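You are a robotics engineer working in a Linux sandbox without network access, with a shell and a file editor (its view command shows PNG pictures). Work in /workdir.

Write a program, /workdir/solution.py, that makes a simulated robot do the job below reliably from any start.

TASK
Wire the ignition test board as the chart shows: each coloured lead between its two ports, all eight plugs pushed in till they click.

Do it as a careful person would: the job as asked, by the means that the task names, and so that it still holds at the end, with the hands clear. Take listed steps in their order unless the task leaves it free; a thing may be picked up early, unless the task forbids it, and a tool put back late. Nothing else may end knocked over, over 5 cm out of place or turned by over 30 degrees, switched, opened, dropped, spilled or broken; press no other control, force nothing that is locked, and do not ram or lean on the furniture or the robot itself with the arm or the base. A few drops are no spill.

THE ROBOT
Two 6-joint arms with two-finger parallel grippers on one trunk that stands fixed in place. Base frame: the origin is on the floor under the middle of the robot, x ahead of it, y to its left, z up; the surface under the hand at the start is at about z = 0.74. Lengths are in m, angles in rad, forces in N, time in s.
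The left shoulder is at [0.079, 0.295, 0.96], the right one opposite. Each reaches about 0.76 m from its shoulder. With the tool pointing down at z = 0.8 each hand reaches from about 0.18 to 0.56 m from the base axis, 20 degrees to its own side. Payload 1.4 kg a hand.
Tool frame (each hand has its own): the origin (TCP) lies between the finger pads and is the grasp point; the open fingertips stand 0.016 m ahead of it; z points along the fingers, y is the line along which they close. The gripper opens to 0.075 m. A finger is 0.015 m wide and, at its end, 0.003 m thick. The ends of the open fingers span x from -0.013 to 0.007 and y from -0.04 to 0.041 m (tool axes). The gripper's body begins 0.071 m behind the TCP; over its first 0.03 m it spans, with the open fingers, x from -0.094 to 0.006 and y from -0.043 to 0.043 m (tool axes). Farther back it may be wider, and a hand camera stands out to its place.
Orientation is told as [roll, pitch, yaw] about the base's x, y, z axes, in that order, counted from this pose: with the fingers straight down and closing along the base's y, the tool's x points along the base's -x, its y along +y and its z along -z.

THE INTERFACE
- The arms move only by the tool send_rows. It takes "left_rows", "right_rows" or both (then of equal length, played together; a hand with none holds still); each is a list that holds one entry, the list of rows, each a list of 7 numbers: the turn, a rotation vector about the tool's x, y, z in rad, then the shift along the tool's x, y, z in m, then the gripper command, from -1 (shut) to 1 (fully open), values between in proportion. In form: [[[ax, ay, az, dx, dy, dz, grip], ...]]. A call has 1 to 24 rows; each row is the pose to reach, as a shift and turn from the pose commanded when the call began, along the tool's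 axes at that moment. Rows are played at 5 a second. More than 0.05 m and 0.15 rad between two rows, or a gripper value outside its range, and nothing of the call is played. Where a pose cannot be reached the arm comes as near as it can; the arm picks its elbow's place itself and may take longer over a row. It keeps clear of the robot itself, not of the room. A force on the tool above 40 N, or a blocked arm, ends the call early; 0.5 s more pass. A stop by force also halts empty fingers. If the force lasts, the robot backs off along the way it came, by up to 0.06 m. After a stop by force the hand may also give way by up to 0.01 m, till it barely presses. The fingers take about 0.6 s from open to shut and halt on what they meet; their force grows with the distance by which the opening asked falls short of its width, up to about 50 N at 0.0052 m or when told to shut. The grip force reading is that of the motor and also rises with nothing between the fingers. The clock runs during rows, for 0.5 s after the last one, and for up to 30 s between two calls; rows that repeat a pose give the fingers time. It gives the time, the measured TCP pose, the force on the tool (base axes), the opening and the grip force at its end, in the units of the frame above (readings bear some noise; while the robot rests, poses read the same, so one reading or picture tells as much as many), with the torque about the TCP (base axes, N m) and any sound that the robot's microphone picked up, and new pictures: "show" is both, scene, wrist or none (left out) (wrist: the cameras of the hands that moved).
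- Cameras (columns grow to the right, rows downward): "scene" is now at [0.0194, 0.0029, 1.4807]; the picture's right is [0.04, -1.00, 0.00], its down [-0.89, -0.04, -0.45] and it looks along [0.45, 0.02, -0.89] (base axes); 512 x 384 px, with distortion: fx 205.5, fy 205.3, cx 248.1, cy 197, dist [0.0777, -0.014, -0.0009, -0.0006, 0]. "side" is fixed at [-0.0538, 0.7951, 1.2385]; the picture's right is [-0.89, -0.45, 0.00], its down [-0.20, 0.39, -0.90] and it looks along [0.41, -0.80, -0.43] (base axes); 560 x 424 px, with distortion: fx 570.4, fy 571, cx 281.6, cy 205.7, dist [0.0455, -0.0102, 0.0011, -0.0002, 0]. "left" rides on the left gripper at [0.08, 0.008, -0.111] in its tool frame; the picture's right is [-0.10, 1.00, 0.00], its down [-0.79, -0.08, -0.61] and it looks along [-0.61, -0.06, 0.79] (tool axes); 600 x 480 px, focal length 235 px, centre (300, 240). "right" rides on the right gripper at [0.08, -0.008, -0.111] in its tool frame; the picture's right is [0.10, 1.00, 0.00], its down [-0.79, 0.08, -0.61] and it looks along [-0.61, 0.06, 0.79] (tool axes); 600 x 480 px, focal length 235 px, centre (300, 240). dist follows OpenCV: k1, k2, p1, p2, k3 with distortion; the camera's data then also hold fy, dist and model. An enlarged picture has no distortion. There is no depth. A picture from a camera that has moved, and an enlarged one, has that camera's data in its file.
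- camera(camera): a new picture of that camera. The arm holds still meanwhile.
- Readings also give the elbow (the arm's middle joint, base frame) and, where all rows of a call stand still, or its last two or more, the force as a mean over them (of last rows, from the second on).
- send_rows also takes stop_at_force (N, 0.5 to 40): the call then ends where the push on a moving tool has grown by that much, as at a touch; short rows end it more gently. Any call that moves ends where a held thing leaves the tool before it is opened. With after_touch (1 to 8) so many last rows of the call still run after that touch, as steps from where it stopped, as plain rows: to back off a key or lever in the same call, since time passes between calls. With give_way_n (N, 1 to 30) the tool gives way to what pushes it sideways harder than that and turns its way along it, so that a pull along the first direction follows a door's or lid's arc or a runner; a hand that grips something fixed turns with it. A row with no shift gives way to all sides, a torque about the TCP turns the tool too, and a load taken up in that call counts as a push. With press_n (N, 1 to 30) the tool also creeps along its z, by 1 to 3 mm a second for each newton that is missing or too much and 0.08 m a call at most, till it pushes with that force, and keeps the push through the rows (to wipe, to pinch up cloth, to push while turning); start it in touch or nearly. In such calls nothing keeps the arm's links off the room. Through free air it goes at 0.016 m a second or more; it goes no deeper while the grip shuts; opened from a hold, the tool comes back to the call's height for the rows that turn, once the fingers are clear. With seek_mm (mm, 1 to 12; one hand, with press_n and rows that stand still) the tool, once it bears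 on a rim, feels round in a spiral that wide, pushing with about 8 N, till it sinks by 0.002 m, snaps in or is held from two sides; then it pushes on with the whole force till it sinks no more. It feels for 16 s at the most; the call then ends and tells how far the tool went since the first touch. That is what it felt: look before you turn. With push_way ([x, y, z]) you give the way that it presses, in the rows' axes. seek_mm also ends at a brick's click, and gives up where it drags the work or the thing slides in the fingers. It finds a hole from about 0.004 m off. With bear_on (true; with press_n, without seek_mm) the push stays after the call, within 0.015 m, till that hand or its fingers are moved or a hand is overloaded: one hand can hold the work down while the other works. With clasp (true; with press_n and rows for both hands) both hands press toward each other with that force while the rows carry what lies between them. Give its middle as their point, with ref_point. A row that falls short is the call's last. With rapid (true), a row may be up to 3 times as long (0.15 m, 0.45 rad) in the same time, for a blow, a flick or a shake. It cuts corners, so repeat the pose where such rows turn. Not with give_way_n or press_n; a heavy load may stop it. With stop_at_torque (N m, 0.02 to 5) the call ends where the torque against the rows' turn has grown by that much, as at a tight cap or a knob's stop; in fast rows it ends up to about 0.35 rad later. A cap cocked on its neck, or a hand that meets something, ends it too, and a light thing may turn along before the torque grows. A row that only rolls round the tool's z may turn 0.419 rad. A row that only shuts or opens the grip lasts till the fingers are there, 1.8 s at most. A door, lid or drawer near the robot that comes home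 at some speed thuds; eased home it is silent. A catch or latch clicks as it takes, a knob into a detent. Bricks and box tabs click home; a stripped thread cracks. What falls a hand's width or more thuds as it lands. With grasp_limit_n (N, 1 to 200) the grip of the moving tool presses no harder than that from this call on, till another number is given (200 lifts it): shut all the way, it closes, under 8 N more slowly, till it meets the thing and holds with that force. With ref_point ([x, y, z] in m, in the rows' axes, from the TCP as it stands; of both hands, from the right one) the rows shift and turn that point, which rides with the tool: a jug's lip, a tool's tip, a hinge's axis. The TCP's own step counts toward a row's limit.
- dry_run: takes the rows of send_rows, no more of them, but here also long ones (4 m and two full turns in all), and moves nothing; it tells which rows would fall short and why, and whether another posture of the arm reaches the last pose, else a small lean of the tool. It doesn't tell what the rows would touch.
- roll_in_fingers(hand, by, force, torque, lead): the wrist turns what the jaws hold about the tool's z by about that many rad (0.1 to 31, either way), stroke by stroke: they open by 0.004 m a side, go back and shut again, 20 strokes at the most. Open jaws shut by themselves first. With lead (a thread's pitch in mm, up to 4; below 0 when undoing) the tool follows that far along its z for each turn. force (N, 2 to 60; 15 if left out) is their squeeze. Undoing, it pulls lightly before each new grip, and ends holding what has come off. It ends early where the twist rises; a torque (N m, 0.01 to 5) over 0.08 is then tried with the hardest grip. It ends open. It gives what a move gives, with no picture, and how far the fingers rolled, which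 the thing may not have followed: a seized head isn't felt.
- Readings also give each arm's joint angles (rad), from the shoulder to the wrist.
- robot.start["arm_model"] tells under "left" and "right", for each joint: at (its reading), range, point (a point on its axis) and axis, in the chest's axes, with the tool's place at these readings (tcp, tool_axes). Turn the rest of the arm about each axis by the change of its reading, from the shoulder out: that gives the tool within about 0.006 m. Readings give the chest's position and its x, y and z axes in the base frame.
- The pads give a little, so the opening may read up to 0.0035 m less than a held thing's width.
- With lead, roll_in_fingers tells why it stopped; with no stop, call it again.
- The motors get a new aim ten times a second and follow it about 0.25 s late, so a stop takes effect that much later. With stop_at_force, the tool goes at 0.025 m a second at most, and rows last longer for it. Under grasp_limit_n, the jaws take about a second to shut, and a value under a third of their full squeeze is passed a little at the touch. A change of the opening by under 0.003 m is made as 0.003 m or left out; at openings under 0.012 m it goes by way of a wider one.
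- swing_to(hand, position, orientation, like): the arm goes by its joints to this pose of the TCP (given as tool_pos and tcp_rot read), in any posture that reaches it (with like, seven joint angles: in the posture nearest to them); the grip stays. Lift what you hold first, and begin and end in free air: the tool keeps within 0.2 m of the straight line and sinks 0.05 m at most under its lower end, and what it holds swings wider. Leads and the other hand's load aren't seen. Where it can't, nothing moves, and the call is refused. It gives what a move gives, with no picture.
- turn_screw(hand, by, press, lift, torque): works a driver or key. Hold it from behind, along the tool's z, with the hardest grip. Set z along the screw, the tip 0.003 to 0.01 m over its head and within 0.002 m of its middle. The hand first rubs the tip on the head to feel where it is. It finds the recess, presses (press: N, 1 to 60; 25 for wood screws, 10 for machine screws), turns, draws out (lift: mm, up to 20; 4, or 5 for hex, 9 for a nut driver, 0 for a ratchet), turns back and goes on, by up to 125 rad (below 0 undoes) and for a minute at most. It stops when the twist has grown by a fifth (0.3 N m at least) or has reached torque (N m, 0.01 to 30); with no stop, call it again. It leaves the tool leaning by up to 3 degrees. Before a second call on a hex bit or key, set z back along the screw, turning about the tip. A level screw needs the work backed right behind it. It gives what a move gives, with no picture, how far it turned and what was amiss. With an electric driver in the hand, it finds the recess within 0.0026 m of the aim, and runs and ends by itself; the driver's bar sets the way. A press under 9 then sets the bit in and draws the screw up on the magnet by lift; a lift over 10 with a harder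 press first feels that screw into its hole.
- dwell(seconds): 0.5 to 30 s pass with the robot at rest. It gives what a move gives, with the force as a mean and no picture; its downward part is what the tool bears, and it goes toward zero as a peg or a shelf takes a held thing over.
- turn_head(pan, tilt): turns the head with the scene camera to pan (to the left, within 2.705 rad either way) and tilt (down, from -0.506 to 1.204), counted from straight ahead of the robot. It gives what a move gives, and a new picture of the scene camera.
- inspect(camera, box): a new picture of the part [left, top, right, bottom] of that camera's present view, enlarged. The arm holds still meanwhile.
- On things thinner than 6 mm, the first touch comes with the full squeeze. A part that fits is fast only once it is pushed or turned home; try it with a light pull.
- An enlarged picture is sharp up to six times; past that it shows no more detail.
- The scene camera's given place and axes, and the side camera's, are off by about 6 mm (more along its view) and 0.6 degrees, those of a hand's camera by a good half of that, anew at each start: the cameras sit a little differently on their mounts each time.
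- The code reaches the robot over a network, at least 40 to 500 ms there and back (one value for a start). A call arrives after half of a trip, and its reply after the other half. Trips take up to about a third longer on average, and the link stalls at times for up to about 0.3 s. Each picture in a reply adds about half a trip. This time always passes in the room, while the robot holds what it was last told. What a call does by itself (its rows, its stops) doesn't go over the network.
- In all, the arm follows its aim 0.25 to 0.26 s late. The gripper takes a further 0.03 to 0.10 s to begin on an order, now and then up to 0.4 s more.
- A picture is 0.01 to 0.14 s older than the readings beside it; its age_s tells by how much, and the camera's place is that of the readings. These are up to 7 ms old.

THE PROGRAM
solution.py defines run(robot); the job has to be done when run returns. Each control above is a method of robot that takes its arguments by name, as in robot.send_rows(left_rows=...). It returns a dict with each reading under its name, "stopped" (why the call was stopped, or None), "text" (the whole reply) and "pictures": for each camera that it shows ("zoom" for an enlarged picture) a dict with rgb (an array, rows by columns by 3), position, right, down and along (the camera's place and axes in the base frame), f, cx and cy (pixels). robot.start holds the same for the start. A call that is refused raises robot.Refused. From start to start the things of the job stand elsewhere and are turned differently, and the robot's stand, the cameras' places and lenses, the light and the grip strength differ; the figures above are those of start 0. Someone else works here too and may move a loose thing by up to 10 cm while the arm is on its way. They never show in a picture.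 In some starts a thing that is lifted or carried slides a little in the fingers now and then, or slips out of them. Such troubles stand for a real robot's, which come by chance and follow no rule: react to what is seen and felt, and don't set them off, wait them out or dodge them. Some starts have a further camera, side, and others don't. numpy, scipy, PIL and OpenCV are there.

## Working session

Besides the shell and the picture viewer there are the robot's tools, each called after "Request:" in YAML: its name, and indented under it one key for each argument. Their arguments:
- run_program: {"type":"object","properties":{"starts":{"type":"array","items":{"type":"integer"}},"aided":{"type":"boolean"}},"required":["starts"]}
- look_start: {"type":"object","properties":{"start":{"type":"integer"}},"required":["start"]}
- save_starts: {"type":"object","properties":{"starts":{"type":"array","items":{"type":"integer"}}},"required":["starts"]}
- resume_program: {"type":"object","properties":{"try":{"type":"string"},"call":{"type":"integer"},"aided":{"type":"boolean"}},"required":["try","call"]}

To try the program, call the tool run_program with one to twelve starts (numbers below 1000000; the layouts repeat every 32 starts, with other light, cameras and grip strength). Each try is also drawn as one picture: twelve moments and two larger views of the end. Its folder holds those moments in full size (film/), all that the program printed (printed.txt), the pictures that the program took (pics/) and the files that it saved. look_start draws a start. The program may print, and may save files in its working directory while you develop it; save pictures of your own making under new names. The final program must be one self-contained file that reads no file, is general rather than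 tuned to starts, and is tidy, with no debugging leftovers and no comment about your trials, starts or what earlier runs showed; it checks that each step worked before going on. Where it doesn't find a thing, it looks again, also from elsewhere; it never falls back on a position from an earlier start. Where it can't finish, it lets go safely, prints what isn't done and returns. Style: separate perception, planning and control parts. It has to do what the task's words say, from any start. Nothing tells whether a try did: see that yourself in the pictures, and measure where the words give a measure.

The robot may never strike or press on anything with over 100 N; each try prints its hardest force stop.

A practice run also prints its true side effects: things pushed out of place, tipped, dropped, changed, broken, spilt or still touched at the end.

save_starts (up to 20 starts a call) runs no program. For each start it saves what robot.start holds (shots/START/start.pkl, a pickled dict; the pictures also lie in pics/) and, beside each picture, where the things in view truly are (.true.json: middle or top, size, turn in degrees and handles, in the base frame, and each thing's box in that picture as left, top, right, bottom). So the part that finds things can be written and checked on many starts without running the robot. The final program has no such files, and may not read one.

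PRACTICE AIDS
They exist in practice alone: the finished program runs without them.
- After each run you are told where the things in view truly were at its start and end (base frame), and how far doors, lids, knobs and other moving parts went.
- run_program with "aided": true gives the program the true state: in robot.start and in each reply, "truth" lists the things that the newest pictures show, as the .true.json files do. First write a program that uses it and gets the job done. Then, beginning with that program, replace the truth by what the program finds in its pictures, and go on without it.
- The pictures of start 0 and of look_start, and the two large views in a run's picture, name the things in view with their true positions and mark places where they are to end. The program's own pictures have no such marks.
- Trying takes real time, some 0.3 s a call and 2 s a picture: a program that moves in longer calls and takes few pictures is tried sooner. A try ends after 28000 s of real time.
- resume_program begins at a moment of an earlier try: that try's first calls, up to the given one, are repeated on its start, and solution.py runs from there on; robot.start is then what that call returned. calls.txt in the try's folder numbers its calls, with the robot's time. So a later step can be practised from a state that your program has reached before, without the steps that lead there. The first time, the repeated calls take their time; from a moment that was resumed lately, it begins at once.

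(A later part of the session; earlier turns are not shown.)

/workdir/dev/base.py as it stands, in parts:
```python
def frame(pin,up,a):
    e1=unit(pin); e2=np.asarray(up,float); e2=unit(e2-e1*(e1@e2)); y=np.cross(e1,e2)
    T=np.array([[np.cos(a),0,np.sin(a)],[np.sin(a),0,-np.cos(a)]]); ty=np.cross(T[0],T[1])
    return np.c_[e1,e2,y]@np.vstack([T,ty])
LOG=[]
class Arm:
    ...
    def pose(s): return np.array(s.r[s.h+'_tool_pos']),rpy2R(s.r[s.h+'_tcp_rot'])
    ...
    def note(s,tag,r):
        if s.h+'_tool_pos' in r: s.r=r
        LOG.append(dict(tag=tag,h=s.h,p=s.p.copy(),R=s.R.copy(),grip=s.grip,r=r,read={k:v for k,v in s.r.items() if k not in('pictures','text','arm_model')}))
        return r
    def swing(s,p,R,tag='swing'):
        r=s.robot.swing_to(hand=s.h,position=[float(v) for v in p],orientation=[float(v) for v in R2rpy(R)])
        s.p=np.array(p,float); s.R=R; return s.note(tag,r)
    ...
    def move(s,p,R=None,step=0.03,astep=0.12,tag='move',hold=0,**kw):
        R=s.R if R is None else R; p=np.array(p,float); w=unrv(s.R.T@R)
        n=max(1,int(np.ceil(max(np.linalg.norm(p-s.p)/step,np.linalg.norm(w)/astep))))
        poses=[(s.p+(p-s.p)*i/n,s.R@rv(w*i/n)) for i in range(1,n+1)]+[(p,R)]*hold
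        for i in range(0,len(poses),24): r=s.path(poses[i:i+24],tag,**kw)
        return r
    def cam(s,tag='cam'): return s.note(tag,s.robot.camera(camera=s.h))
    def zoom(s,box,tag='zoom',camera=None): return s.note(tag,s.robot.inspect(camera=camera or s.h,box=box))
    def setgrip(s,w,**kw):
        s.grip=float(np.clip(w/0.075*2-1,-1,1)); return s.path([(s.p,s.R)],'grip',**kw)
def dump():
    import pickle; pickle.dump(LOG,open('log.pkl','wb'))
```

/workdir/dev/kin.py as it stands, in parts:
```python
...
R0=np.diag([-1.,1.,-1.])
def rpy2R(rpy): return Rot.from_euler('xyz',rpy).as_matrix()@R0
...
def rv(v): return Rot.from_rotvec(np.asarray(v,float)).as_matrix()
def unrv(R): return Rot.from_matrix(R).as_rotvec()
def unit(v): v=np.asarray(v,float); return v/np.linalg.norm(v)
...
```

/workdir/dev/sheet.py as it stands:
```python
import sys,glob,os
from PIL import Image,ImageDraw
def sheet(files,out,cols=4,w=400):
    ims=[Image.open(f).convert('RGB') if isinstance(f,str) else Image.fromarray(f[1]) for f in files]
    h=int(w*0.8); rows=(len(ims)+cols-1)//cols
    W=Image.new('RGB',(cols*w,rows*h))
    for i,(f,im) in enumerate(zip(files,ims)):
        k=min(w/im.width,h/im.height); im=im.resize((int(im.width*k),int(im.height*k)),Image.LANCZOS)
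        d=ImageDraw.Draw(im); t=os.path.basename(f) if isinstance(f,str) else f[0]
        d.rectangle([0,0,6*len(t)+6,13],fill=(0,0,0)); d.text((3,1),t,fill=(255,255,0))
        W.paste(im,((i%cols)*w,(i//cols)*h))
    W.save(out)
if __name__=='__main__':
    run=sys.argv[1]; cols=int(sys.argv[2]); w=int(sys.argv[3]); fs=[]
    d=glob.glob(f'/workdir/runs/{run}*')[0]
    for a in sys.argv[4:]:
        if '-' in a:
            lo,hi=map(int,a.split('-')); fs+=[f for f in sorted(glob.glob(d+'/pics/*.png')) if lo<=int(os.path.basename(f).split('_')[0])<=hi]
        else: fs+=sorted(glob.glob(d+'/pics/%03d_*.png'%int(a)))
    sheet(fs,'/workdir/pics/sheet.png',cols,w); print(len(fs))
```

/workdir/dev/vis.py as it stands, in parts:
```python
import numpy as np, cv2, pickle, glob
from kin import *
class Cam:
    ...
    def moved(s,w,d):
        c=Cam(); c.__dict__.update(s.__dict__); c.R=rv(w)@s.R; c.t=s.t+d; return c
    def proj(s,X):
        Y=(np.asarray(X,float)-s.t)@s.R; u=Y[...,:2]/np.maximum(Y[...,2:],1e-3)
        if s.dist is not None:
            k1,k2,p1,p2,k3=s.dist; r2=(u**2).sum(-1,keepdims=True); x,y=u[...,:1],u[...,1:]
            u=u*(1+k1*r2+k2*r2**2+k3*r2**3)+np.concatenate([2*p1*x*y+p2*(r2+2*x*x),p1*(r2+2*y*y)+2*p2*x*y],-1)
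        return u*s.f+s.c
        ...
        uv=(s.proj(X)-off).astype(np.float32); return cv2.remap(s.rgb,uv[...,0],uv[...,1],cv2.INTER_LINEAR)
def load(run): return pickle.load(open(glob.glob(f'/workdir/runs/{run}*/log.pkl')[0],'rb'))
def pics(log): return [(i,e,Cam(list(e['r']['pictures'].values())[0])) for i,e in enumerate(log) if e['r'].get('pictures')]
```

View /workdir/pics/sheet.png

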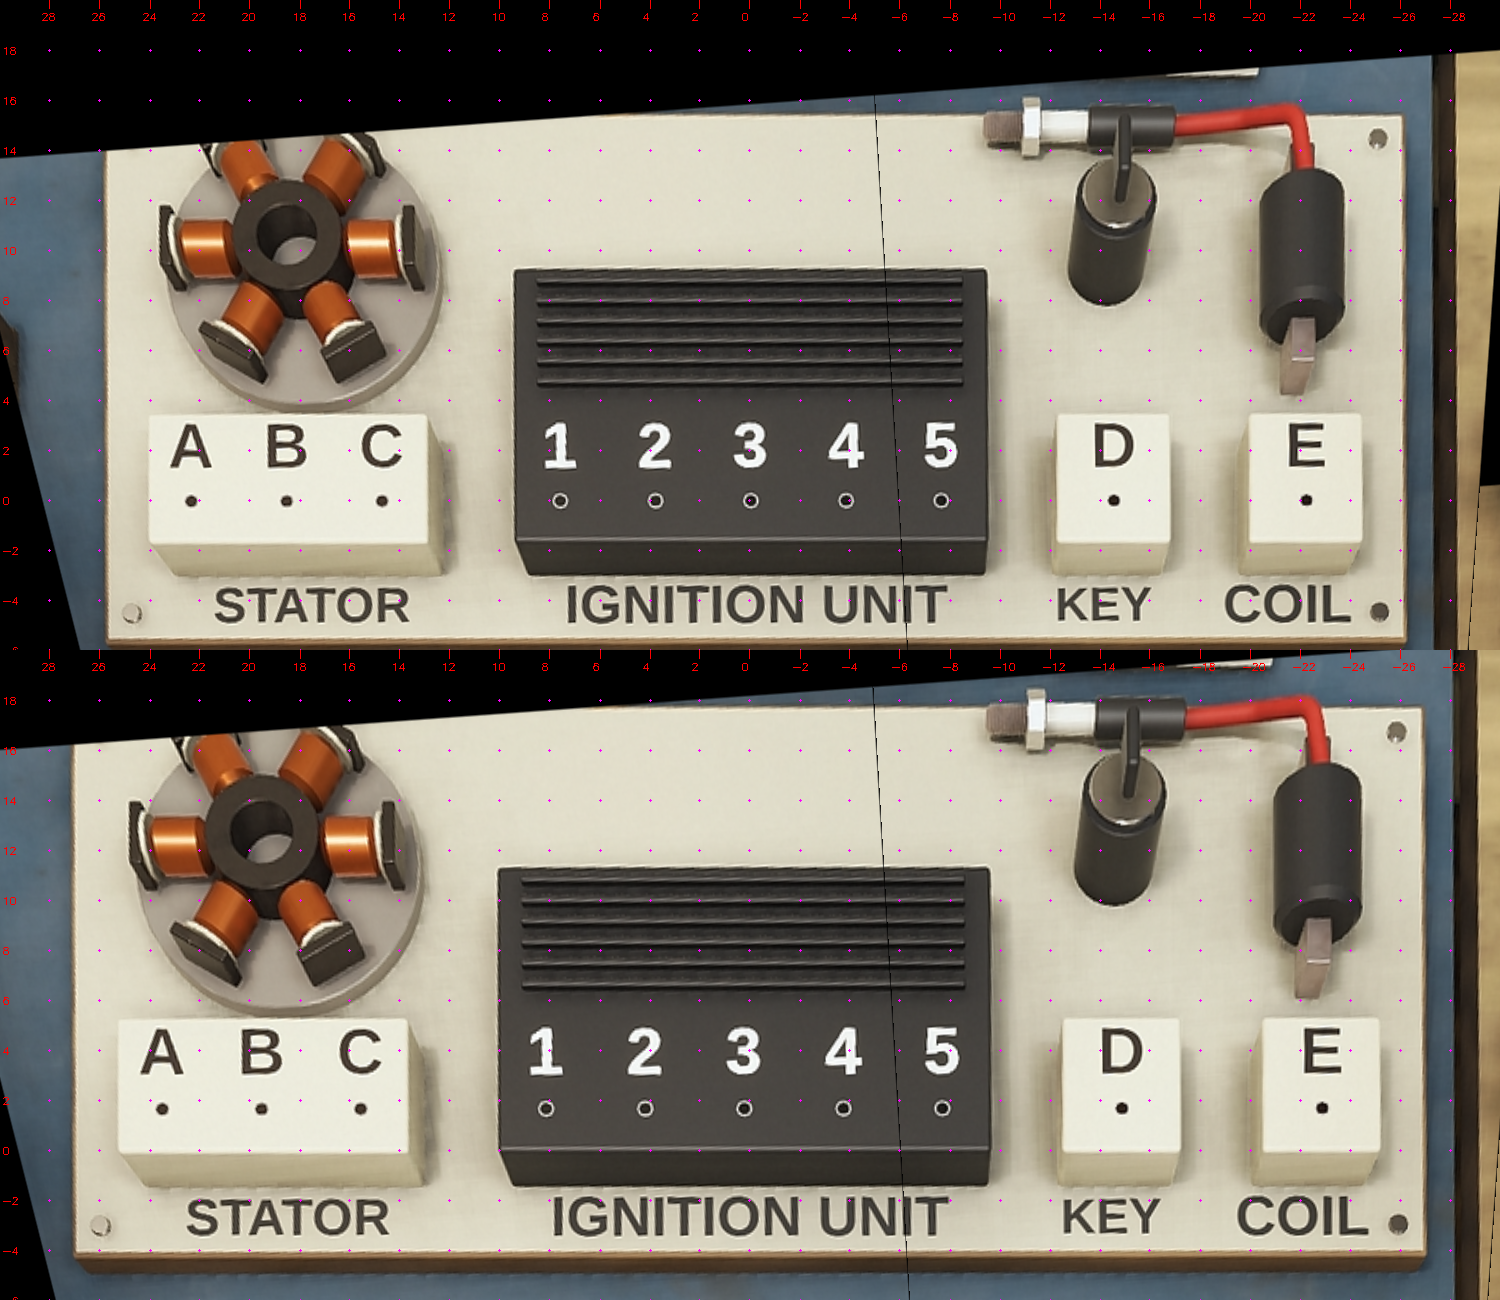

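```bash
cd /workdir/dev; cat > reg0.py <<'EOF'
from vis import *
from scipy.optimize import least_squares
PORT=dict(A=.2235,B=.1853,C=.147,**{'1':.076,'2':.038,'3':0.,'4':-.038,'5':-.076},D=-.145,E=-.222)
RES=0.0003
def grey(rgb): return rgb.astype(np.float32).mean(-1)
def make_patches(cs,O,zp):
    spec=[]
    for n,y in PORT.items():
        spec.append(('h'+n,0,y,0,.008,.010)); spec.append(('l'+n,.021,y,0,.0115,.014))
    for n,ys in dict(S=[.205,.185,.160],I=[.062,.035,.005,-.03,-.06],K=[-.147],C=[-.208,-.234]).items():
        for k,y in enumerate(ys): spec.append((n+str(k),-.0275,y,zp,.0095,.02 if n=='K' else .016))
    out=[]
    for n,x,y,z,hx,hy in spec:
        X=O+np.array([x,y,z]); best=None
        for c in cs:
            uv=c.proj(X); m=min(uv[0],uv[1],512-uv[0],384-uv[1])
            if best is None or m>best[0]: best=(m,c)
        c=best[1]; nx,ny=int(hx/RES),int(hy/RES)
        G=X+np.stack([*np.meshgrid(np.arange(-nx,nx+1)*RES,np.arange(-ny,ny+1)*RES,indexing='ij'),np.zeros((2*nx+1,2*ny+1))],-1)
        uv=(c.proj(G)-0.5).astype(np.float32)
        out.append(dict(n=n,X=X,h=(nx*RES,ny*RES),T=cv2.remap(grey(c.rgb),uv[...,0],uv[...,1],cv2.INTER_CUBIC)))
    return out
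def match(c,g,p,rad):
    X=p['X'];hx,hy=p['h']
    cor=X+np.array([[-hx,-hy,0],[-hx,hy,0],[hx,hy,0],[hx,-hy,0]])
    if ((cor-c.t)@c.R[:,2]).min()<0.03: return None
    uv=c.proj(cor)-0.5; lo=np.floor(uv.min(0)).astype(int); hi=np.ceil(uv.max(0)).astype(int)+1
    H,W=g.shape
    if cv2.contourArea(uv.astype(np.float32))<50: return None
    a=np.maximum(lo-rad,0); b=np.minimum(hi+rad,[W,H])
    if (b-a<hi-lo+2).any(): return None
    ss=3 if (hi-lo).max()<120 else 1
    th,tw=p['T'].shape
    M=cv2.getPerspectiveTransform(np.float32([[0,0],[tw-1,0],[tw-1,th-1],[0,th-1]]),np.float32((uv-lo+0.5)*ss-0.5))
    sz=tuple((hi-lo)*ss)
    T=cv2.warpPerspective(p['T'],M,sz,borderMode=cv2.BORDER_REPLICATE); m=cv2.warpPerspective(np.ones_like(p['T']),M,sz)
    T=cv2.resize(T,tuple(hi-lo),interpolation=cv2.INTER_AREA); m=(cv2.resize(m,tuple(hi-lo),interpolation=cv2.INTER_AREA)>0.9).astype(np.float32)
    n=m.sum()
    if n<30: return None
    T=(T-(T*m).sum()/n)*m; T/=np.sqrt((T*T).sum())
    I=g[a[1]:b[1],a[0]:b[0]]; I=I-I.mean()
    s1=cv2.matchTemplate(I,m,cv2.TM_CCORR); s2=cv2.matchTemplate(I*I,m,cv2.TM_CCORR)
    S=cv2.matchTemplate(I,T,cv2.TM_CCORR)/np.sqrt(np.maximum(s2-s1*s1/n,0)+n*9)
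    return S,a-lo
def peak(S,off):
    j,i=np.unravel_index(S.argmax(),S.shape)
    if not(0<j<S.shape[0]-1 and 0<i<S.shape[1]-1): return None
    w=S[j-1:j+2,i-1:i+2]; gr=np.array([w[1,2]-w[1,0],w[2,1]-w[0,1]])/2
    Hs=np.array([[w[1,2]+w[1,0]-2*w[1,1],(w[2,2]+w[0,0]-w[0,2]-w[2,0])/4],[0,w[2,1]+w[0,1]-2*w[1,1]]]);Hs[1,0]=Hs[0,1]
    if np.linalg.det(Hs)<=0: return None
    d=np.clip(-np.linalg.solve(Hs,gr),-1,1)
    return off+np.array([i,j])+d,S[j,i]
def register(c,patches,rads=(36,12,5,3),sr=0.06,st=0.012):
    g=grey(c.rgb); x=np.zeros(6); k=c.f[0]/235
    for it,rad in enumerate(rads):
        cc=c.moved(x[:3],x[3:]); rad=int(rad*k); obs=[]
        for p in patches:
            m=match(cc,g,p,rad)
            if m is None: continue
            r=peak(*m)
            if r is not None and r[1]>0.65: obs.append((p,cc.proj(p['X'])+r[0],r[1]))
        if len(obs)<3: return None,obs,0
        Xs=np.array([o[0]['X'] for o in obs]); U=np.array([o[1] for o in obs])
        def res(x,w): return np.r_[((c.moved(x[:3],x[3:]).proj(Xs)-U)*w[:,None]).ravel(),x[:3]/sr,x[3:]/st]
        if it==0:
            D=U-cc.proj(Xs); sc=(np.linalg.norm(D[:,None]-D[None],axis=-1)<8*k)@np.array([o[2] for o in obs])
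            w=(np.linalg.norm(D-D[sc.argmax()],axis=-1)<8*k)/2.
            x=least_squares(res,x,args=(w,)).x
        for s in ([3,1.5,0.7] if it<2 else [1,.5,.4]):
            e=np.linalg.norm(c.moved(x[:3],x[3:]).proj(Xs)-U,axis=1); w=1/(s*np.sqrt(k))/(1+(e/(2*s*k))**2)
            x=least_squares(res,x,args=(w,)).x
    e=np.linalg.norm(c.moved(x[:3],x[3:]).proj(Xs)-U,axis=1)
    return x,[o for o,ee in zip(obs,e) if ee<1.5*k],np.median(e)
if __name__=='__main__':
    np.set_printoptions(precision=1,suppress=True,linewidth=200)
    log=load('005'); P=pics(log); C={i:c for i,e,c in P}
    x=pickle.load(open('cams005.pkl','rb'))
    cs=[C[i].moved(x[:3],x[3:6]) for i in (3,4,5,6)]
    O=np.array([0.4335,0.065,0.782])
    import sys
    pat=make_patches(cs,O,float(sys.argv[1]))
    tot=[]
    for i,e,c in P:
        if e['tag'] not in('cam','zoom'): continue
        if e['tag']=='zoom' and x is not None:
            c2=c.moved(x[:3],x[3:]); y,obs,med=register(c2,pat,(6,3,2),0.01,0.003)
            if y is not None: x=x+y
            else: continue
        elif e['tag']=='cam': x,obs,med=register(c,pat)
        if x is None: print(i,'fail',len(obs)); continue
        h=e['h']; p=np.array(e['read'][h+'_tool_pos']); Rt=rpy2R(e['read'][h+'_tcp_rot'])
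        dt=rv(x[:3])@(p-c.t)+c.t+x[3:]-p
        tot.append(med)
        print(i,e['tag'],h,'n',len(obs),'med %.2f'%med,'rotW',np.degrees(x[:3]),'rotT',np.degrees(Rt.T@x[:3]),'tcp',dt*1e3,'tcpT',Rt.T@dt*1e3,'p',np.round(p*100),np.array(e['read'][h+'_joint angles'])[J])
    print(np.mean(tot))
EOF
for z in -0.028 -0.026 -0.024 -0.022; do python3 reg0.py $z | tail -1; done; time python3 reg0.py -0.026
```

```text
0.2778616273463933
0.05365915180512102
0.2918938195757817
0.4040010775291857
11 cam left n 24 med 0.04 rotW [ 0.7 -0.4 -0.7] rotT [-0.7 -0.4  0.7] tcp [-2.3 -2.   4.3] tcpT [ 2.3 -2.  -4.3] p [44. 20. 86.] [0.2 0.7 1.4 1.1 1.6 0.2]
12 zoom left n 15 med 0.06 rotW [ 0.7 -0.4 -0.7] rotT [-0.7 -0.4  0.7] tcp [-2.4 -1.9  4.3] tcpT [ 2.4 -1.9 -4.3] p [44. 20. 86.] [0.2 0.7 1.4 1.1 1.6 0.2]
14 cam left n 30 med 0.03 rotW [ 0.7 -0.6 -0.7] rotT [-0.7 -0.6  0.7] tcp [-2.2 -2.5  4.4] tcpT [ 2.1 -2.6 -4.4] p [36. 20. 95.] [0.3 0.3 1.6 1.2 1.6 0.3]
15 zoom left n 21 med 0.05 rotW [ 0.7 -0.6 -0.7] rotT [-0.7 -0.6  0.7] tcp [-2.3 -2.5  4.5] tcpT [ 2.2 -2.6 -4.5] p [36. 20. 95.] [0.3 0.3 1.6 1.2 1.6 0.3]
17 cam left n 28 med 0.02 rotW [ 0.8 -0.6 -0.7] rotT [-0.8 -0.6  0.7] tcp [-1.2 -2.4  2.4] tcpT [ 1.2 -2.5 -2.4] p [44.  5. 86.] [0.5 1.  0.9 1.3 1.6 0.5]
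18 zoom left n 15 med 0.05 rotW [ 0.9 -0.6 -0.7] rotT [-0.9 -0.6  0.7] tcp [-1.4 -2.4  2.3] tcpT [ 1.4 -2.4 -2.2] p [44.  5. 86.] [0.5 1.  0.9 1.3 1.6 0.5]
20 cam left n 31 med 0.02 rotW [ 0.9 -0.8 -0.6] rotT [-0.9 -0.7  0.6] tcp [-1.8 -3.5  2.3] tcpT [ 1.8 -3.5 -2.3] p [36.  5. 95.] [0.6 0.6 1.1 1.4 1.6 0.6]
21 zoom left n 23 med 0.03 rotW [ 0.9 -0.8 -0.6] rotT [-0.9 -0.7  0.6] tcp [-1.9 -3.4  2.4] tcpT [ 1.9 -3.4 -2.3] p [36.  5. 95.] [0.6 0.6 1.1 1.4 1.6 0.6]
24 cam left n 21 med 0.06 rotW [ 1.2 -0.3 -0. ] rotT [-0.7 -0.1  1. ] tcp [-5.9 -1.3  1.6] tcpT [ 1.9 -2.3 -5.5] p [42. 20. 88.] [ 0.3 -0.   2.6 -0.4  1.7  0.1]
26 cam left n 23 med 0.08 rotW [ 1.2 -0.2 -0. ] rotT [-0.6 -0.   1. ] tcp [-5.6 -0.9  1.7] tcpT [ 1.6 -1.9 -5.4] p [42. 20. 83.] [ 0.3  0.2  2.6 -0.6  1.7  0.1]
27 zoom left n 8 med 0.08 rotW [ 1.2 -0.4 -0. ] rotT [-0.6 -0.2  1. ] tcp [-5.9 -0.8  1.6] tcpT [ 1.9 -1.8 -5.6] p [42. 20. 83.] [ 0.3  0.2  2.6 -0.6  1.7  0.1]
30 cam left n 16 med 0.04 rotW [ 1.4 -0.6 -0. ] rotT [-0.8 -0.   1.3] tcp [-5.3  0.5  0.3] tcpT [ 2.6 -1.8 -4.3] p [42.  5. 88.] [ 0.7  0.2  2.3 -0.3  1.8  0.1]
32 cam left n 21 med 0.06 rotW [ 1.4 -0.6 -0.1] rotT [-0.8 -0.   1.3] tcp [-5.4  0.4  0.5] tcpT [ 2.4 -1.9 -4.5] p [42.  5. 83.] [ 0.7  0.4  2.4 -0.5  1.8  0.1]
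33 zoom left n 12 med 0.15 rotW [ 1.4 -0.6 -0.1] rotT [-0.8  0.   1.3] tcp [-5.5  0.4  0.4] tcpT [ 2.6 -1.9 -4.5] p [42.  5. 83.] [ 0.7  0.4  2.4 -0.5  1.8  0.1]
36 cam left n 9 med 0.05 rotW [ 1.4 -0.9  0. ] rotT [-1.   0.1  1.4] tcp [-4.9  1.6 -1.2] tcpT [ 3.8 -1.4 -3.4] p [42. -5. 88.] [ 0.8  0.4  2.  -0.3  1.7  0.1]
38 cam left n 10 med 0.06 rotW [ 1.4 -0.9 -0. ] rotT [-0.9  0.1  1.4] tcp [-5.1  1.5 -1.1] tcpT [ 3.8 -1.7 -3.5] p [42. -5. 83.] [ 0.8  0.5  2.1 -0.4  1.7  0.1]
39 zoom left n 8 med 0.06 rotW [ 1.5 -0.9 -0.1] rotT [-0.9  0.1  1.4] tcp [-5.1  1.5 -1.1] tcpT [ 3.8 -1.7 -3.5] p [42. -5. 83.] [ 0.8  0.5  2.1 -0.4  1.7  0.1]
42 cam left n 10 med 0.03 rotW [ 0.3 -0.5 -0.8] rotT [-0.8  0.2  0.4] tcp [-2.7 -0.5  5.1] tcpT [ 2.5 -2.6 -4.5] p [35. 22. 88.] [ 0.6  0.6  1.7  1.2  2.  -0.8]
44 cam left n 11 med 0.04 rotW [ 0.2 -0.5 -0.8] rotT [-0.9  0.2  0.4] tcp [-2.4  0.3  5. ] tcpT [ 3.1 -2.4 -4. ] p [35. 22. 80.] [ 0.6  0.7  1.8  1.   2.  -0.8]
45 zoom left n 5 med 0.02 rotW [ 0.2 -0.5 -0.8] rotT [-0.9  0.2  0.4] tcp [-2.4  0.3  5. ] tcpT [ 3.1 -2.4 -4. ] p [35. 22. 80.] [ 0.6  0.7  1.8  1.   2.  -0.8]
48 cam left n 14 med 0.03 rotW [ 0.3 -0.4 -0.6] rotT [-0.7  0.3  0.3] tcp [-2.   0.3  4.2] tcpT [ 2.6 -2.  -3.2] p [35. 15. 88.] [ 0.8  0.8  1.4  1.4  2.  -0.7]
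50 cam left n 12 med 0.04 rotW [ 0.3 -0.5 -0.7] rotT [-0.8  0.3  0.3] tcp [-2.   1.2  3.7] tcpT [ 3.1 -2.  -2.4] p [35. 15. 80.] [ 0.8  0.9  1.5  1.2  2.  -0.7]
51 zoom left n 4 med 0.02 rotW [ 0.3 -0.5 -0.7] rotT [-0.8  0.3  0.3] tcp [-2.   1.1  3.8] tcpT [ 3.1 -2.  -2.5] p [35. 15. 80.] [ 0.8  0.9  1.5  1.2  2.  -0.7]
55 cam right n 17 med 0.04 rotW [ 1.9  0.8 -2.4] rotT [-1.9  0.8  2.5] tcp [ 1.9 -4.3 -2.2] tcpT [-1.8 -4.3  2.2] p [ 44. -15.  86.] [0.3 0.8 1.2 1.1 1.6 0.3]
56 zoom right n 7 med 0.05 rotW [ 1.9  0.8 -2.4] rotT [-1.9  0.8  2.5] tcp [ 1.8 -4.3 -2.2] tcpT [-1.8 -4.3  2.2] p [ 44. -15.  86.] [0.3 0.8 1.2 1.1 1.6 0.3]
58 cam right n 28 med 0.04 rotW [ 1.8  0.8 -2.4] rotT [-1.8  0.8  2.4] tcp [ 1.1 -2.9 -2.3] tcpT [-1.1 -2.9  2.3] p [ 36. -15.  95.] [0.4 0.4 1.5 1.3 1.6 0.4]
59 zoom right n 13 med 0.06 rotW [ 1.9  0.8 -2.4] rotT [-1.8  0.8  2.4] tcp [ 1.1 -2.9 -2.2] tcpT [-1.1 -2.9  2.2] p [ 36. -15.  95.] [0.4 0.4 1.5 1.3 1.6 0.4]
61 cam right n 26 med 0.04 rotW [ 1.5  1.2 -2.4] rotT [-1.4  1.2  2.5] tcp [ 3.2 -4.7 -3.5] tcpT [-3.2 -4.7  3.5] p [44. -0. 86.] [0.6 1.2 0.4 1.5 1.6 0.6]
62 zoom right n 15 med 0.05 rotW [ 1.4  1.4 -2.4] rotT [-1.3  1.3  2.5] tcp [ 2.9 -5.1 -3.6] tcpT [-2.9 -5.1  3.6] p [44. -0. 86.] [0.6 1.2 0.4 1.5 1.6 0.6]
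64 cam right n 29 med 0.03 rotW [ 1.3  1.4 -2.4] rotT [-1.3  1.4  2.4] tcp [ 1.1 -3.1 -3.6] tcpT [-1.1 -3.1  3.6] p [36.  0. 95.] [0.7 0.8 0.8 1.5 1.6 0.7]
65 zoom right n 19 med 0.04 rotW [ 1.3  1.4 -2.4] rotT [-1.3  1.4  2.4] tcp [ 1.  -3.3 -3.5] tcpT [-1.  -3.3  3.5] p [36.  0. 95.] [0.7 0.8 0.8 1.5 1.6 0.7]
68 cam right n 12 med 0.09 rotW [2.2 1.2 0.4] rotT [-1.6  0.8  1.7] tcp [ 1.5 -3.8 -0.7] tcpT [ 0.1 -4.   1.1] p [ 42. -15.  88.] [ 0.5  0.1  2.5 -0.3  1.8  0.2]
70 cam right n 13 med 0.05 rotW [2.2 1.1 0.4] rotT [-1.6  0.7  1.7] tcp [ 1.5 -4.  -0.3] tcpT [-0.2 -4.2  0.8] p [ 42. -15.  83.] [ 0.5  0.2  2.6 -0.6  1.8  0.2]
71 zoom right n 5 med 0.06 rotW [2.2 1.1 0.3] rotT [-1.6  0.7  1.7] tcp [ 1.4 -4.  -0.3] tcpT [-0.2 -4.2  0.8] p [ 42. -15.  83.] [ 0.5  0.2  2.6 -0.6  1.8  0.2]
74 cam right n 21 med 0.07 rotW [1.2 1.8 0.2] rotT [-1.3  0.9  1.5] tcp [ 2.5 -5.7 -3.5] tcpT [ 3.2 -6.2  1.4] p [42.  5. 88.] [ 0.8  0.4  2.  -0.2  1.8  0.2]
76 cam right n 22 med 0.08 rotW [1.2 1.8 0.3] rotT [-1.3  0.9  1.4] tcp [ 2.3 -5.9 -3.4] tcpT [ 3.3 -6.3  1.1] p [42.  5. 83.] [ 0.8  0.5  2.  -0.4  1.8  0.2]
77 zoom right n 14 med 0.13 rotW [1.2 1.8 0.3] rotT [-1.3  1.   1.4] tcp [ 2.2 -6.  -3.4] tcpT [ 3.4 -6.3  1.1] p [42.  5. 83.] [ 0.8  0.5  2.  -0.4  1.8  0.2]
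80 cam right n 5 med 0.09 rotW [ 1.  -0.5 -3.3] rotT [-1.5 -0.9  3. ] tcp [-2.9 -5.5 -7.6] tcpT [0.3 3.  9.3] p [ 35. -15.  88.] [ 0.8  0.8  1.4  1.4  2.  -0.7]
82 cam right n 5 med 0.08 rotW [ 1.  -0.3 -3.3] rotT [-1.6 -1.   2.9] tcp [-2.3 -6.4 -7.3] tcpT [1.1 2.3 9.7] p [ 35. -15.  80.] [ 0.8  0.9  1.5  1.2  2.  -0.7]
86 cam right n 6 med 0.04 rotW [ 0.9 -0.1 -3.3] rotT [-1.8 -0.8  2.8] tcp [-1.7 -6.4 -7.8] tcpT [ 0.8  1.8 10. ] p [ 35. -11.  88.] [ 0.8  0.9  1.2  1.5  2.  -0.6]
88 cam right n 8 med 0.06 rotW [ 1.  -0.1 -3.3] rotT [-1.8 -0.9  2.8] tcp [-1.6 -7.5 -7.8] tcpT [ 1.7  1.7 10.7] p [ 35. -10.  80.] [ 0.8  1.   1.2  1.3  2.  -0.6]
0.05365915180512102
real	0m4.240s
user	0m4.387s
sys	0m0.049s
```

```bash
cd /workdir/dev; python3 - <<'EOF'
import re
v=open('vis.py').read().split('def load')[0].replace('from kin import *','').replace(', pickle, glob','')
r=open('reg0.py').read().split("if __name__")[0].replace('from vis import *','')
open('lib0.py','w').write(open('kin.py').read()+open('model.py').read()+open('base.py').read()+v+r+'''
SC=np.array([ 0.0051,0.0003,-0.0051,-0.006,-0.0057,-0.0012]); O=np.array([0.4335,0.065,0.782])
def setup(robot):
    L=Arm(robot,'left'); Rr=Arm(robot,'right')
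    L.swing([0.30,0.45,1.0],R0); Rr.swing([0.30,-0.42,1.0],R0)
    L.note('head',robot.turn_head(pan=0.08,tilt=1.1))
    cs=[Cam(L.zoom(b,'scene','scene')['pictures']['zoom']).moved(SC[:3],SC[3:]) for b in [[170,150,255,214],[230,150,315,214]]]
    return L,Rr,make_patches(cs,O,-0.026)
def locate(A,pat):
    c=Cam(A.cam()['pictures'][A.h]); x,obs,med=register(c,pat)
    p,R=A.pose()
    if x is None: print('no reg'); return None
    pt=rv(x[:3])@(p-c.t)+c.t+x[3:]; A.true=(pt,rv(x[:3])@R); A.c=c.moved(x[:3],x[3:]); LOG[-1]['x']=x
    return A.true
def servo(A,pat,p,R,n=3,tol=0.0007):
    for i in range(n+1):
        t=locate(A,pat)
        if t is None: return
        e=np.array(p)-t[0]; w=unrv(R@t[1].T)
        print('  servo',np.round(e*1e3,1),np.round(np.degrees(w),1))
        if i==n or (np.linalg.norm(e)<tol and np.linalg.norm(w)<0.015): break
        A.move(A.p+e,rv(w)@A.R)
def plugs(r): return [t for t in r['truth'] if 'plug' in t['name']]
def show(A,tag):
    r=A.r;h=A.h
    print(tag,r['stopped'],'pos',r[h+'_tool_pos'],'cmd',np.round(A.p,4),'F',r[h+'_ft_force'],'w',r[h+'_grip_width'],r[h+'_grip_force'],[l for l in r['text'].split('\\n') if not l.startswith(('left','right','chest','head','t:'))])
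''')
EOF
cat > e2.py <<'EOF'
def run(robot):
  try:
    L,Rr,pat=setup(robot)
    side=Cam(robot.start['pictures']['side'])
    def sidez(X,s=0.07):
        uv=side.proj(X); k=s*570/np.linalg.norm(X-side.t); k=max(k,47)
        return L.zoom([float(uv[0]-k),float(uv[1]-k*.757),float(uv[0]+k),float(uv[1]+k*.757)],'side','side')
    p=np.array([0.33,0.25,0.90]); y=unit(side.t-p); z=unit(np.array([0,0,-1])-y*(-y[2]))
    L.setgrip(0.012)
    L.move(p,np.c_[np.cross(y,z),y,z]); locate(L,pat); sidez(p); sidez(p-0.06*z,0.15)
    L.zoom([250,170,350,250])
    a=np.radians(35)
    c=np.array([0.285,0.215,0.746]); d=unit([0.001,0.027,0]); g=c-0.008*d
    R=frame(d,[0,0,1],a)
    L.setgrip(0.026)
    off=R@np.array([-0.003,0,0.010])
    L.move(g-off+[0,0,0.06],R)
    servo(L,pat,g-off+[0,0,0.03],R)
    L.zoom([225,130,375,250])
    L.move(L.p-[0,0,0.015]); servo(L,pat,g-off+[0,0,0.012],R,2); sidez(g)
    for i in range(4):
        L.move(L.p-[0,0,0.003]); show(L,'down'); t=locate(L,pat); print(np.round((t[0]+off-g)*1e3,1))
    sidez(g); L.zoom([250,150,350,230])
    L.setgrip(0); show(L,'shut'); locate(L,pat); sidez(g); L.zoom([250,150,350,230])
    L.move(L.p+[0,0,0.06]); show(L,'up'); locate(L,pat); L.zoom([250,150,350,230]); r=sidez(L.p); print(plugs(r))
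    an=np.radians(180-20); R2=frame([0,0,-1],[np.cos(an),np.sin(an),0],a)
    L.move([0.42,0.21,0.86],R2); show(L,'turn'); locate(L,pat); L.zoom([250,150,350,230]); r=sidez(L.p); print(plugs(r))
    L.note('side',robot.camera(camera='side')); L.zoom([170,140,330,260],'scene','scene')
  finally: dump()
EOF
cat lib0.py e2.py > ../solution.py
```

```text
(no output)
```

Request:
run_program:
  starts: [0]
  aided: true

```text
start 0: the program ran to its end; ended at 54 s after 52 calls; force stops 0; side effects: ig white lead a is still touched; picture: runs/006_start0/film.png
truly, at the start (base frame, m): red lead middle [0.265, 0.031, 0.742]; red bullet plug middle [0.245, 0.229, 0.746], turned 7.0 degrees; red bullet plug middle [0.285, -0.167, 0.746], turned -174.0 degrees; white lead middle [0.289, 0.057, 0.743]; white bullet plug middle [0.285, 0.215, 0.746], turned 178.0 degrees; white bullet plug middle [0.311, -0.1, 0.746], turned 13.0 degrees; yellow lead middle [0.316, 0.042, 0.742]; yellow bullet plug middle [0.312, 0.241, 0.746], turned 155.0 degrees; yellow bullet plug middle [0.321, -0.156, 0.746], turned 179.0 degrees; green lead middle [0.344, 0.08, 0.742]; green bullet plug middle [0.347, 0.239, 0.746], turned 0.0 degrees; green bullet plug middle [0.341, -0.079, 0.746], turned 13.0 degrees; countershaft middle [0.45, 0.395, 0.795], turned 90.0 degrees; case dowel middle [0.34, 0.4, 0.754], turned 90.0 degrees; thrust washer middle [0.282, 0.4, 0.748], turned 90.0 degrees; shift drum middle [0.4, 0.445, 0.791], turned 90.0 degrees
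truly, at the end (base frame, m): red lead middle [0.268, 0.032, 0.743]; red bullet plug middle [0.248, 0.229, 0.746], turned 12.0 degrees; red bullet plug middle [0.287, -0.166, 0.746], turned -174.0 degrees; white lead middle [0.407, 0.125, 0.857]; white bullet plug middle [0.429, 0.207, 0.85], turned -178.0 degrees; white bullet plug middle [0.345, 0.031, 0.754], turned -32.0 degrees; yellow lead middle [0.314, 0.044, 0.742]; yellow bullet plug middle [0.311, 0.242, 0.746], turned 175.0 degrees; yellow bullet plug middle [0.321, -0.155, 0.746], turned 178.0 degrees; green lead middle [0.344, 0.08, 0.742]; green bullet plug middle [0.347, 0.239, 0.746], turned 0.0 degrees; green bullet plug middle [0.341, -0.079, 0.746], turned 105.0 degrees; countershaft middle [0.45, 0.395, 0.795], turned 90.0 degrees; case dowel middle [0.34, 0.4, 0.754], turned 90.0 degrees; shift drum middle [0.4, 0.445, 0.791], turned 90.0 degrees; blue work t-shirt middle [0.418, -0.357, 0.783], its own corners (two of the hem, then the upper outer ends) [[0.535, -0.391, 0.742], [0.465, -0.25, 0.742], [0.414, -0.279, 0.749], [0.443, -0.399, 0.741]], the middle of its top edge [0.351, -0.253, 0.745], 12% lying open
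w 0.0102 50.0 []
[{'name': 'red bullet plug', 'centre': [0.248, 0.229, 0.746], 'size': [0.012, 0.012, 0.04], 'yaw': 12.0, 'tilt': 90, 'foot_top_z': [0.738, 0.753]}, {'name': 'red bullet plug', 'centre': [0.287, -0.166, 0.746], 'size': [0.012, 0.012, 0.04], 'yaw': -174.0, 'tilt': 90, 'foot_top_z': [0.738, 0.753]}, {'name': 'white bullet plug', 'centre': [0.287, 0.217, 0.794], 'size': [0.012, 0.012, 0.04], 'yaw': 179.0, 'tilt': 90, 'foot_top_z': [0.787, 0.802]}, {'name': 'white bullet plug', 'centre': [0.309, -0.093, 0.746], 'size': [0.012, 0.012, 0.04], 'yaw': 9.0, 'tilt': 90, 'foot_top_z': [0.738, 0.753]}, {'name': 'yellow bullet plug', 'centre': [0.311, 0.242, 0.746], 'size': [0.012, 0.012, 0.04], 'yaw': 175.0, 'tilt': 90, 'foot_top_z': [0.74, 0.752]}, {'name': 'yellow bullet plug', 'centre': [0.321, -0.155, 0.746], 'size': [0.012, 0.012, 0.04], 'yaw': 180.0, 'tilt': 90, 'foot_top_z': [0.74, 0.752]}, {'name': 'green bullet plug', 'centre': [0.347, 0.239, 0.746], 'size': [0.012, 0.012, 0.04], 'yaw': 0.0, 'tilt': 90, 'foot_top_z': [0.74, 0.752]}, {'name': 'green bullet plug', 'centre': [0.341, -0.079, 0.746], 'size': [0.012, 0.012, 0.04], 'yaw': 13.0, 'tilt': 90, 'foot_top_z': [0.74, 0.752]}]
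turn None pos [0.4195, 0.2109, 0.862] cmd [0.42 0.21 0.86] F [0.0, -0.3, 1.4] w 0.0099 50.0 []
[{'name': 'red bullet plug', 'centre': [0.248, 0.229, 0.746], 'size': [0.012, 0.012, 0.04], 'yaw': 12.0, 'tilt': 90, 'foot_top_z': [0.738, 0.753]}, {'name': 'red bullet plug', 'centre': [0.287, -0.166, 0.746], 'size': [0.012, 0.012, 0.04], 'yaw': -174.0, 'tilt': 90, 'foot_top_z': [0.738, 0.753]}, {'name': 'white bullet plug', 'centre': [0.429, 0.207, 0.85], 'size': [0.012, 0.012, 0.04], 'yaw': -178.0, 'tilt': 1, 'foot_top_z': [0.83, 0.871]}, {'name': 'white bullet plug', 'centre': [0.345, 0.031, 0.754], 'size': [0.012, 0.012, 0.04], 'yaw': -32.0, 'tilt': 50, 'foot_top_z': [0.735, 0.772]}, {'name': 'yellow bullet plug', 'centre': [0.311, 0.242, 0.746], 'size': [0.012, 0.012, 0.04], 'yaw': 175.0, 'tilt': 90, 'foot_top_z': [0.74, 0.752]}, {'name': 'yellow bullet plug', 'centre': [0.321, -0.155, 0.746], 'size': [0.012, 0.012, 0.04], 'yaw': 178.0, 'tilt': 90, 'foot_top_z': [0.74, 0.752]}, {'name': 'green bullet plug', 'centre': [0.347, 0.239, 0.746], 'size': [0.012, 0.012, 0.04], 'yaw': 0.0, 'tilt': 90, 'foot_top_z': [0.74, 0.752]}, {'name': 'green bullet plug', 'centre': [0.341, -0.079, 0.746], 'size': [0.012, 0.012, 0.04], 'yaw': 105.0, 'tilt': 90, 'foot_top_z': [0.74, 0.752]}]
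```

```bash
cd /workdir/dev; grep -v "^\[{" ../runs/006_start0/printed.txt | cut -c1-200; cat > sh2.py <<'EOF'
import sys
from vis import *
from sheet import sheet
run=sys.argv[1]; cols=int(sys.argv[2]); w=int(sys.argv[3]); P=pics(load(run))
if len(sys.argv)==4: print([(i,e['tag']) for i,e,c in P]); sys.exit()
sel=[]
for a in sys.argv[4:]:
    if a[0].isdigit():
        lo,hi=(map(int,a.split('-')) if '-' in a else (int(a),int(a))); sel+=[p for p in P if lo<=p[0]<=hi]
    else: sel+=[p for p in P if p[1]['tag'] in a.split(',')]
sheet([(f"{i} {e['tag']}",c.rgb) for i,e,c in sel],'../pics/sheet.png',cols,w)
EOF
python3 sh2.py 006 3 500; python3 sh2.py 006 4 420 side,zoom
```

```text
  servo [  2.6  -1.8 -34.3] [-0.5  0.3  0.1]
  servo [-0.3  0.2 -1.9] [0.  0.1 0.5]
  servo [-0.3  0.9  0.1] [0.2 0.2 0.3]
  servo [ 0.2  1.3 -0.2] [ 0.3 -0.1  0.2]
  servo [ 0.3  0.3 -3.9] [ 0.1 -0.3  0.1]
  servo [-0.9  0.5  0. ] [0.3 0.2 0.1]
  servo [ 0.3 -0.2  1.3] [ 0.   0.1 -0.2]
down None pos [0.2851, 0.2039, 0.7592] cmd [0.286  0.2038 0.758 ] F [-1.3, 0.5, 0.0] w 0.0264 0.0 []
[-1.1  1.8  8.4]
down None pos [0.2854, 0.2033, 0.7575] cmd [0.286  0.2038 0.755 ] F [-1.1, -1.0, 2.7] w 0.0264 0.0 []
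[-1.   0.7  6.9]
down None pos [0.2853, 0.2034, 0.7574] cmd [0.286  0.2038 0.752 ] F [0.3, -0.8, 4.0] w 0.0264 0.6 []
[-1.1  0.8  6.9]
down None pos [0.2853, 0.2031, 0.7572] cmd [0.286  0.2038 0.749 ] F [-0.5, 0.3, 5.0] w 0.0264 0.1 []
[-1.   0.5  6.7]
shut None pos [0.2859, 0.204, 0.7578] cmd [0.286  0.2038 0.749 ] F [-0.1, -0.9, 5.3] w 0.0102 50.0 []
up None pos [0.2851, 0.2059, 0.8069] cmd [0.286  0.2038 0.809 ] F [1.3, -1.2, -2.8] w 0.0102 50.0 []
turn None pos [0.4195, 0.2109, 0.862] cmd [0.42 0.21 0.86] F [0.0, -0.3, 1.4] w 0.0099 50.0 []
[(2, 'head'), (3, 'scene'), (4, 'scene'), (7, 'cam'), (8, 'side'), (9, 'side'), (10, 'zoom'), (13, 'cam'), (15, 'cam'), (17, 'cam'), (19, 'cam'), (20, 'zoom'), (22, 'cam'), (24, 'cam'), (26, 'cam'), (27, 'side'), (29, 'cam'), (31, 'cam'), (33, 'cam'), (35, 'cam'), (36, 'side'), (37, 'zoom'), (39, 'cam'), (40, 'side'), (41, 'zoom'), (43, 'cam'), (44, 'zoom'), (45, 'side'), (47, 'cam'), (48, 'zoom'), (49, 'side'), (50, 'side'), (51, 'scene')]
```

View /workdir/pics/sheet.png

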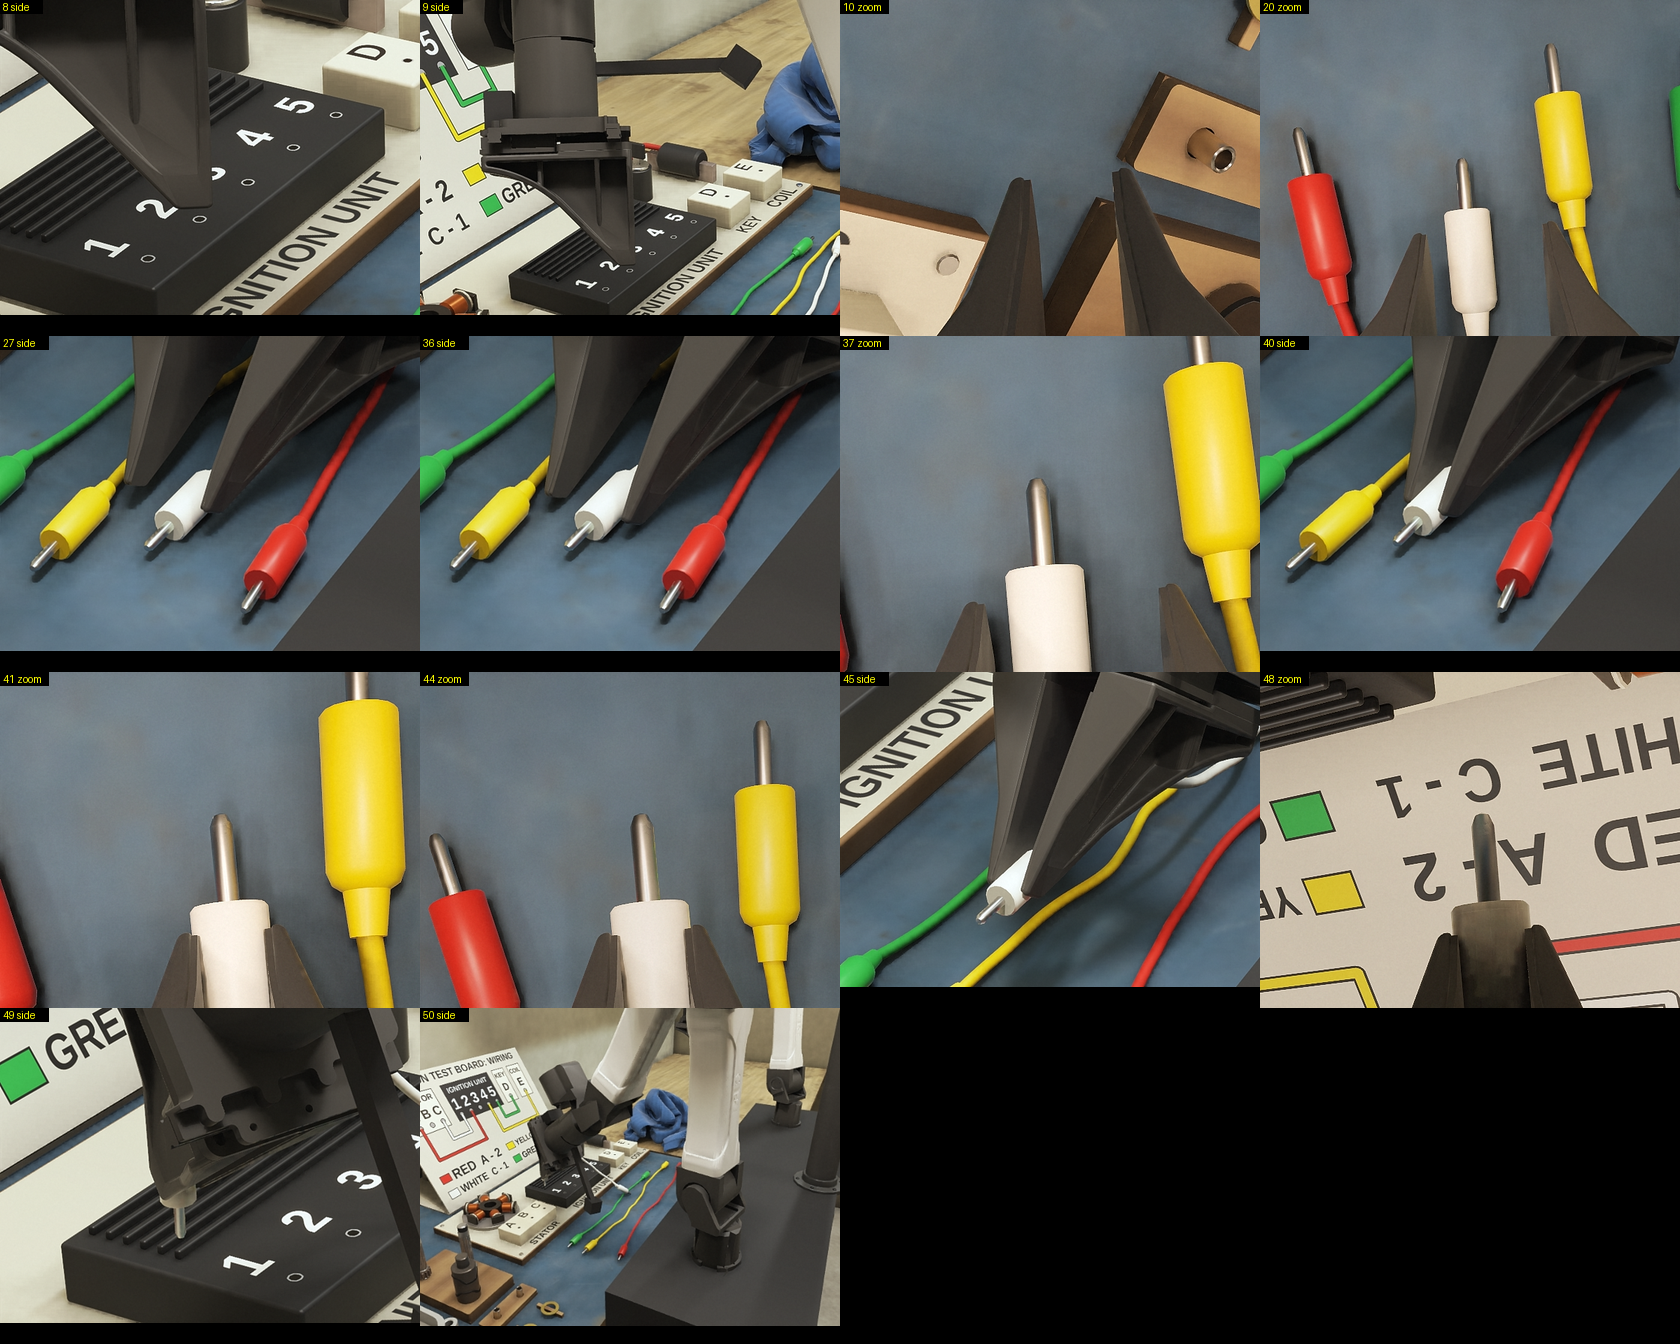

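```bash
cd /workdir/dev; python3 sh2.py 006 2 800 50 51 47 9
```

```text
(no output)
```

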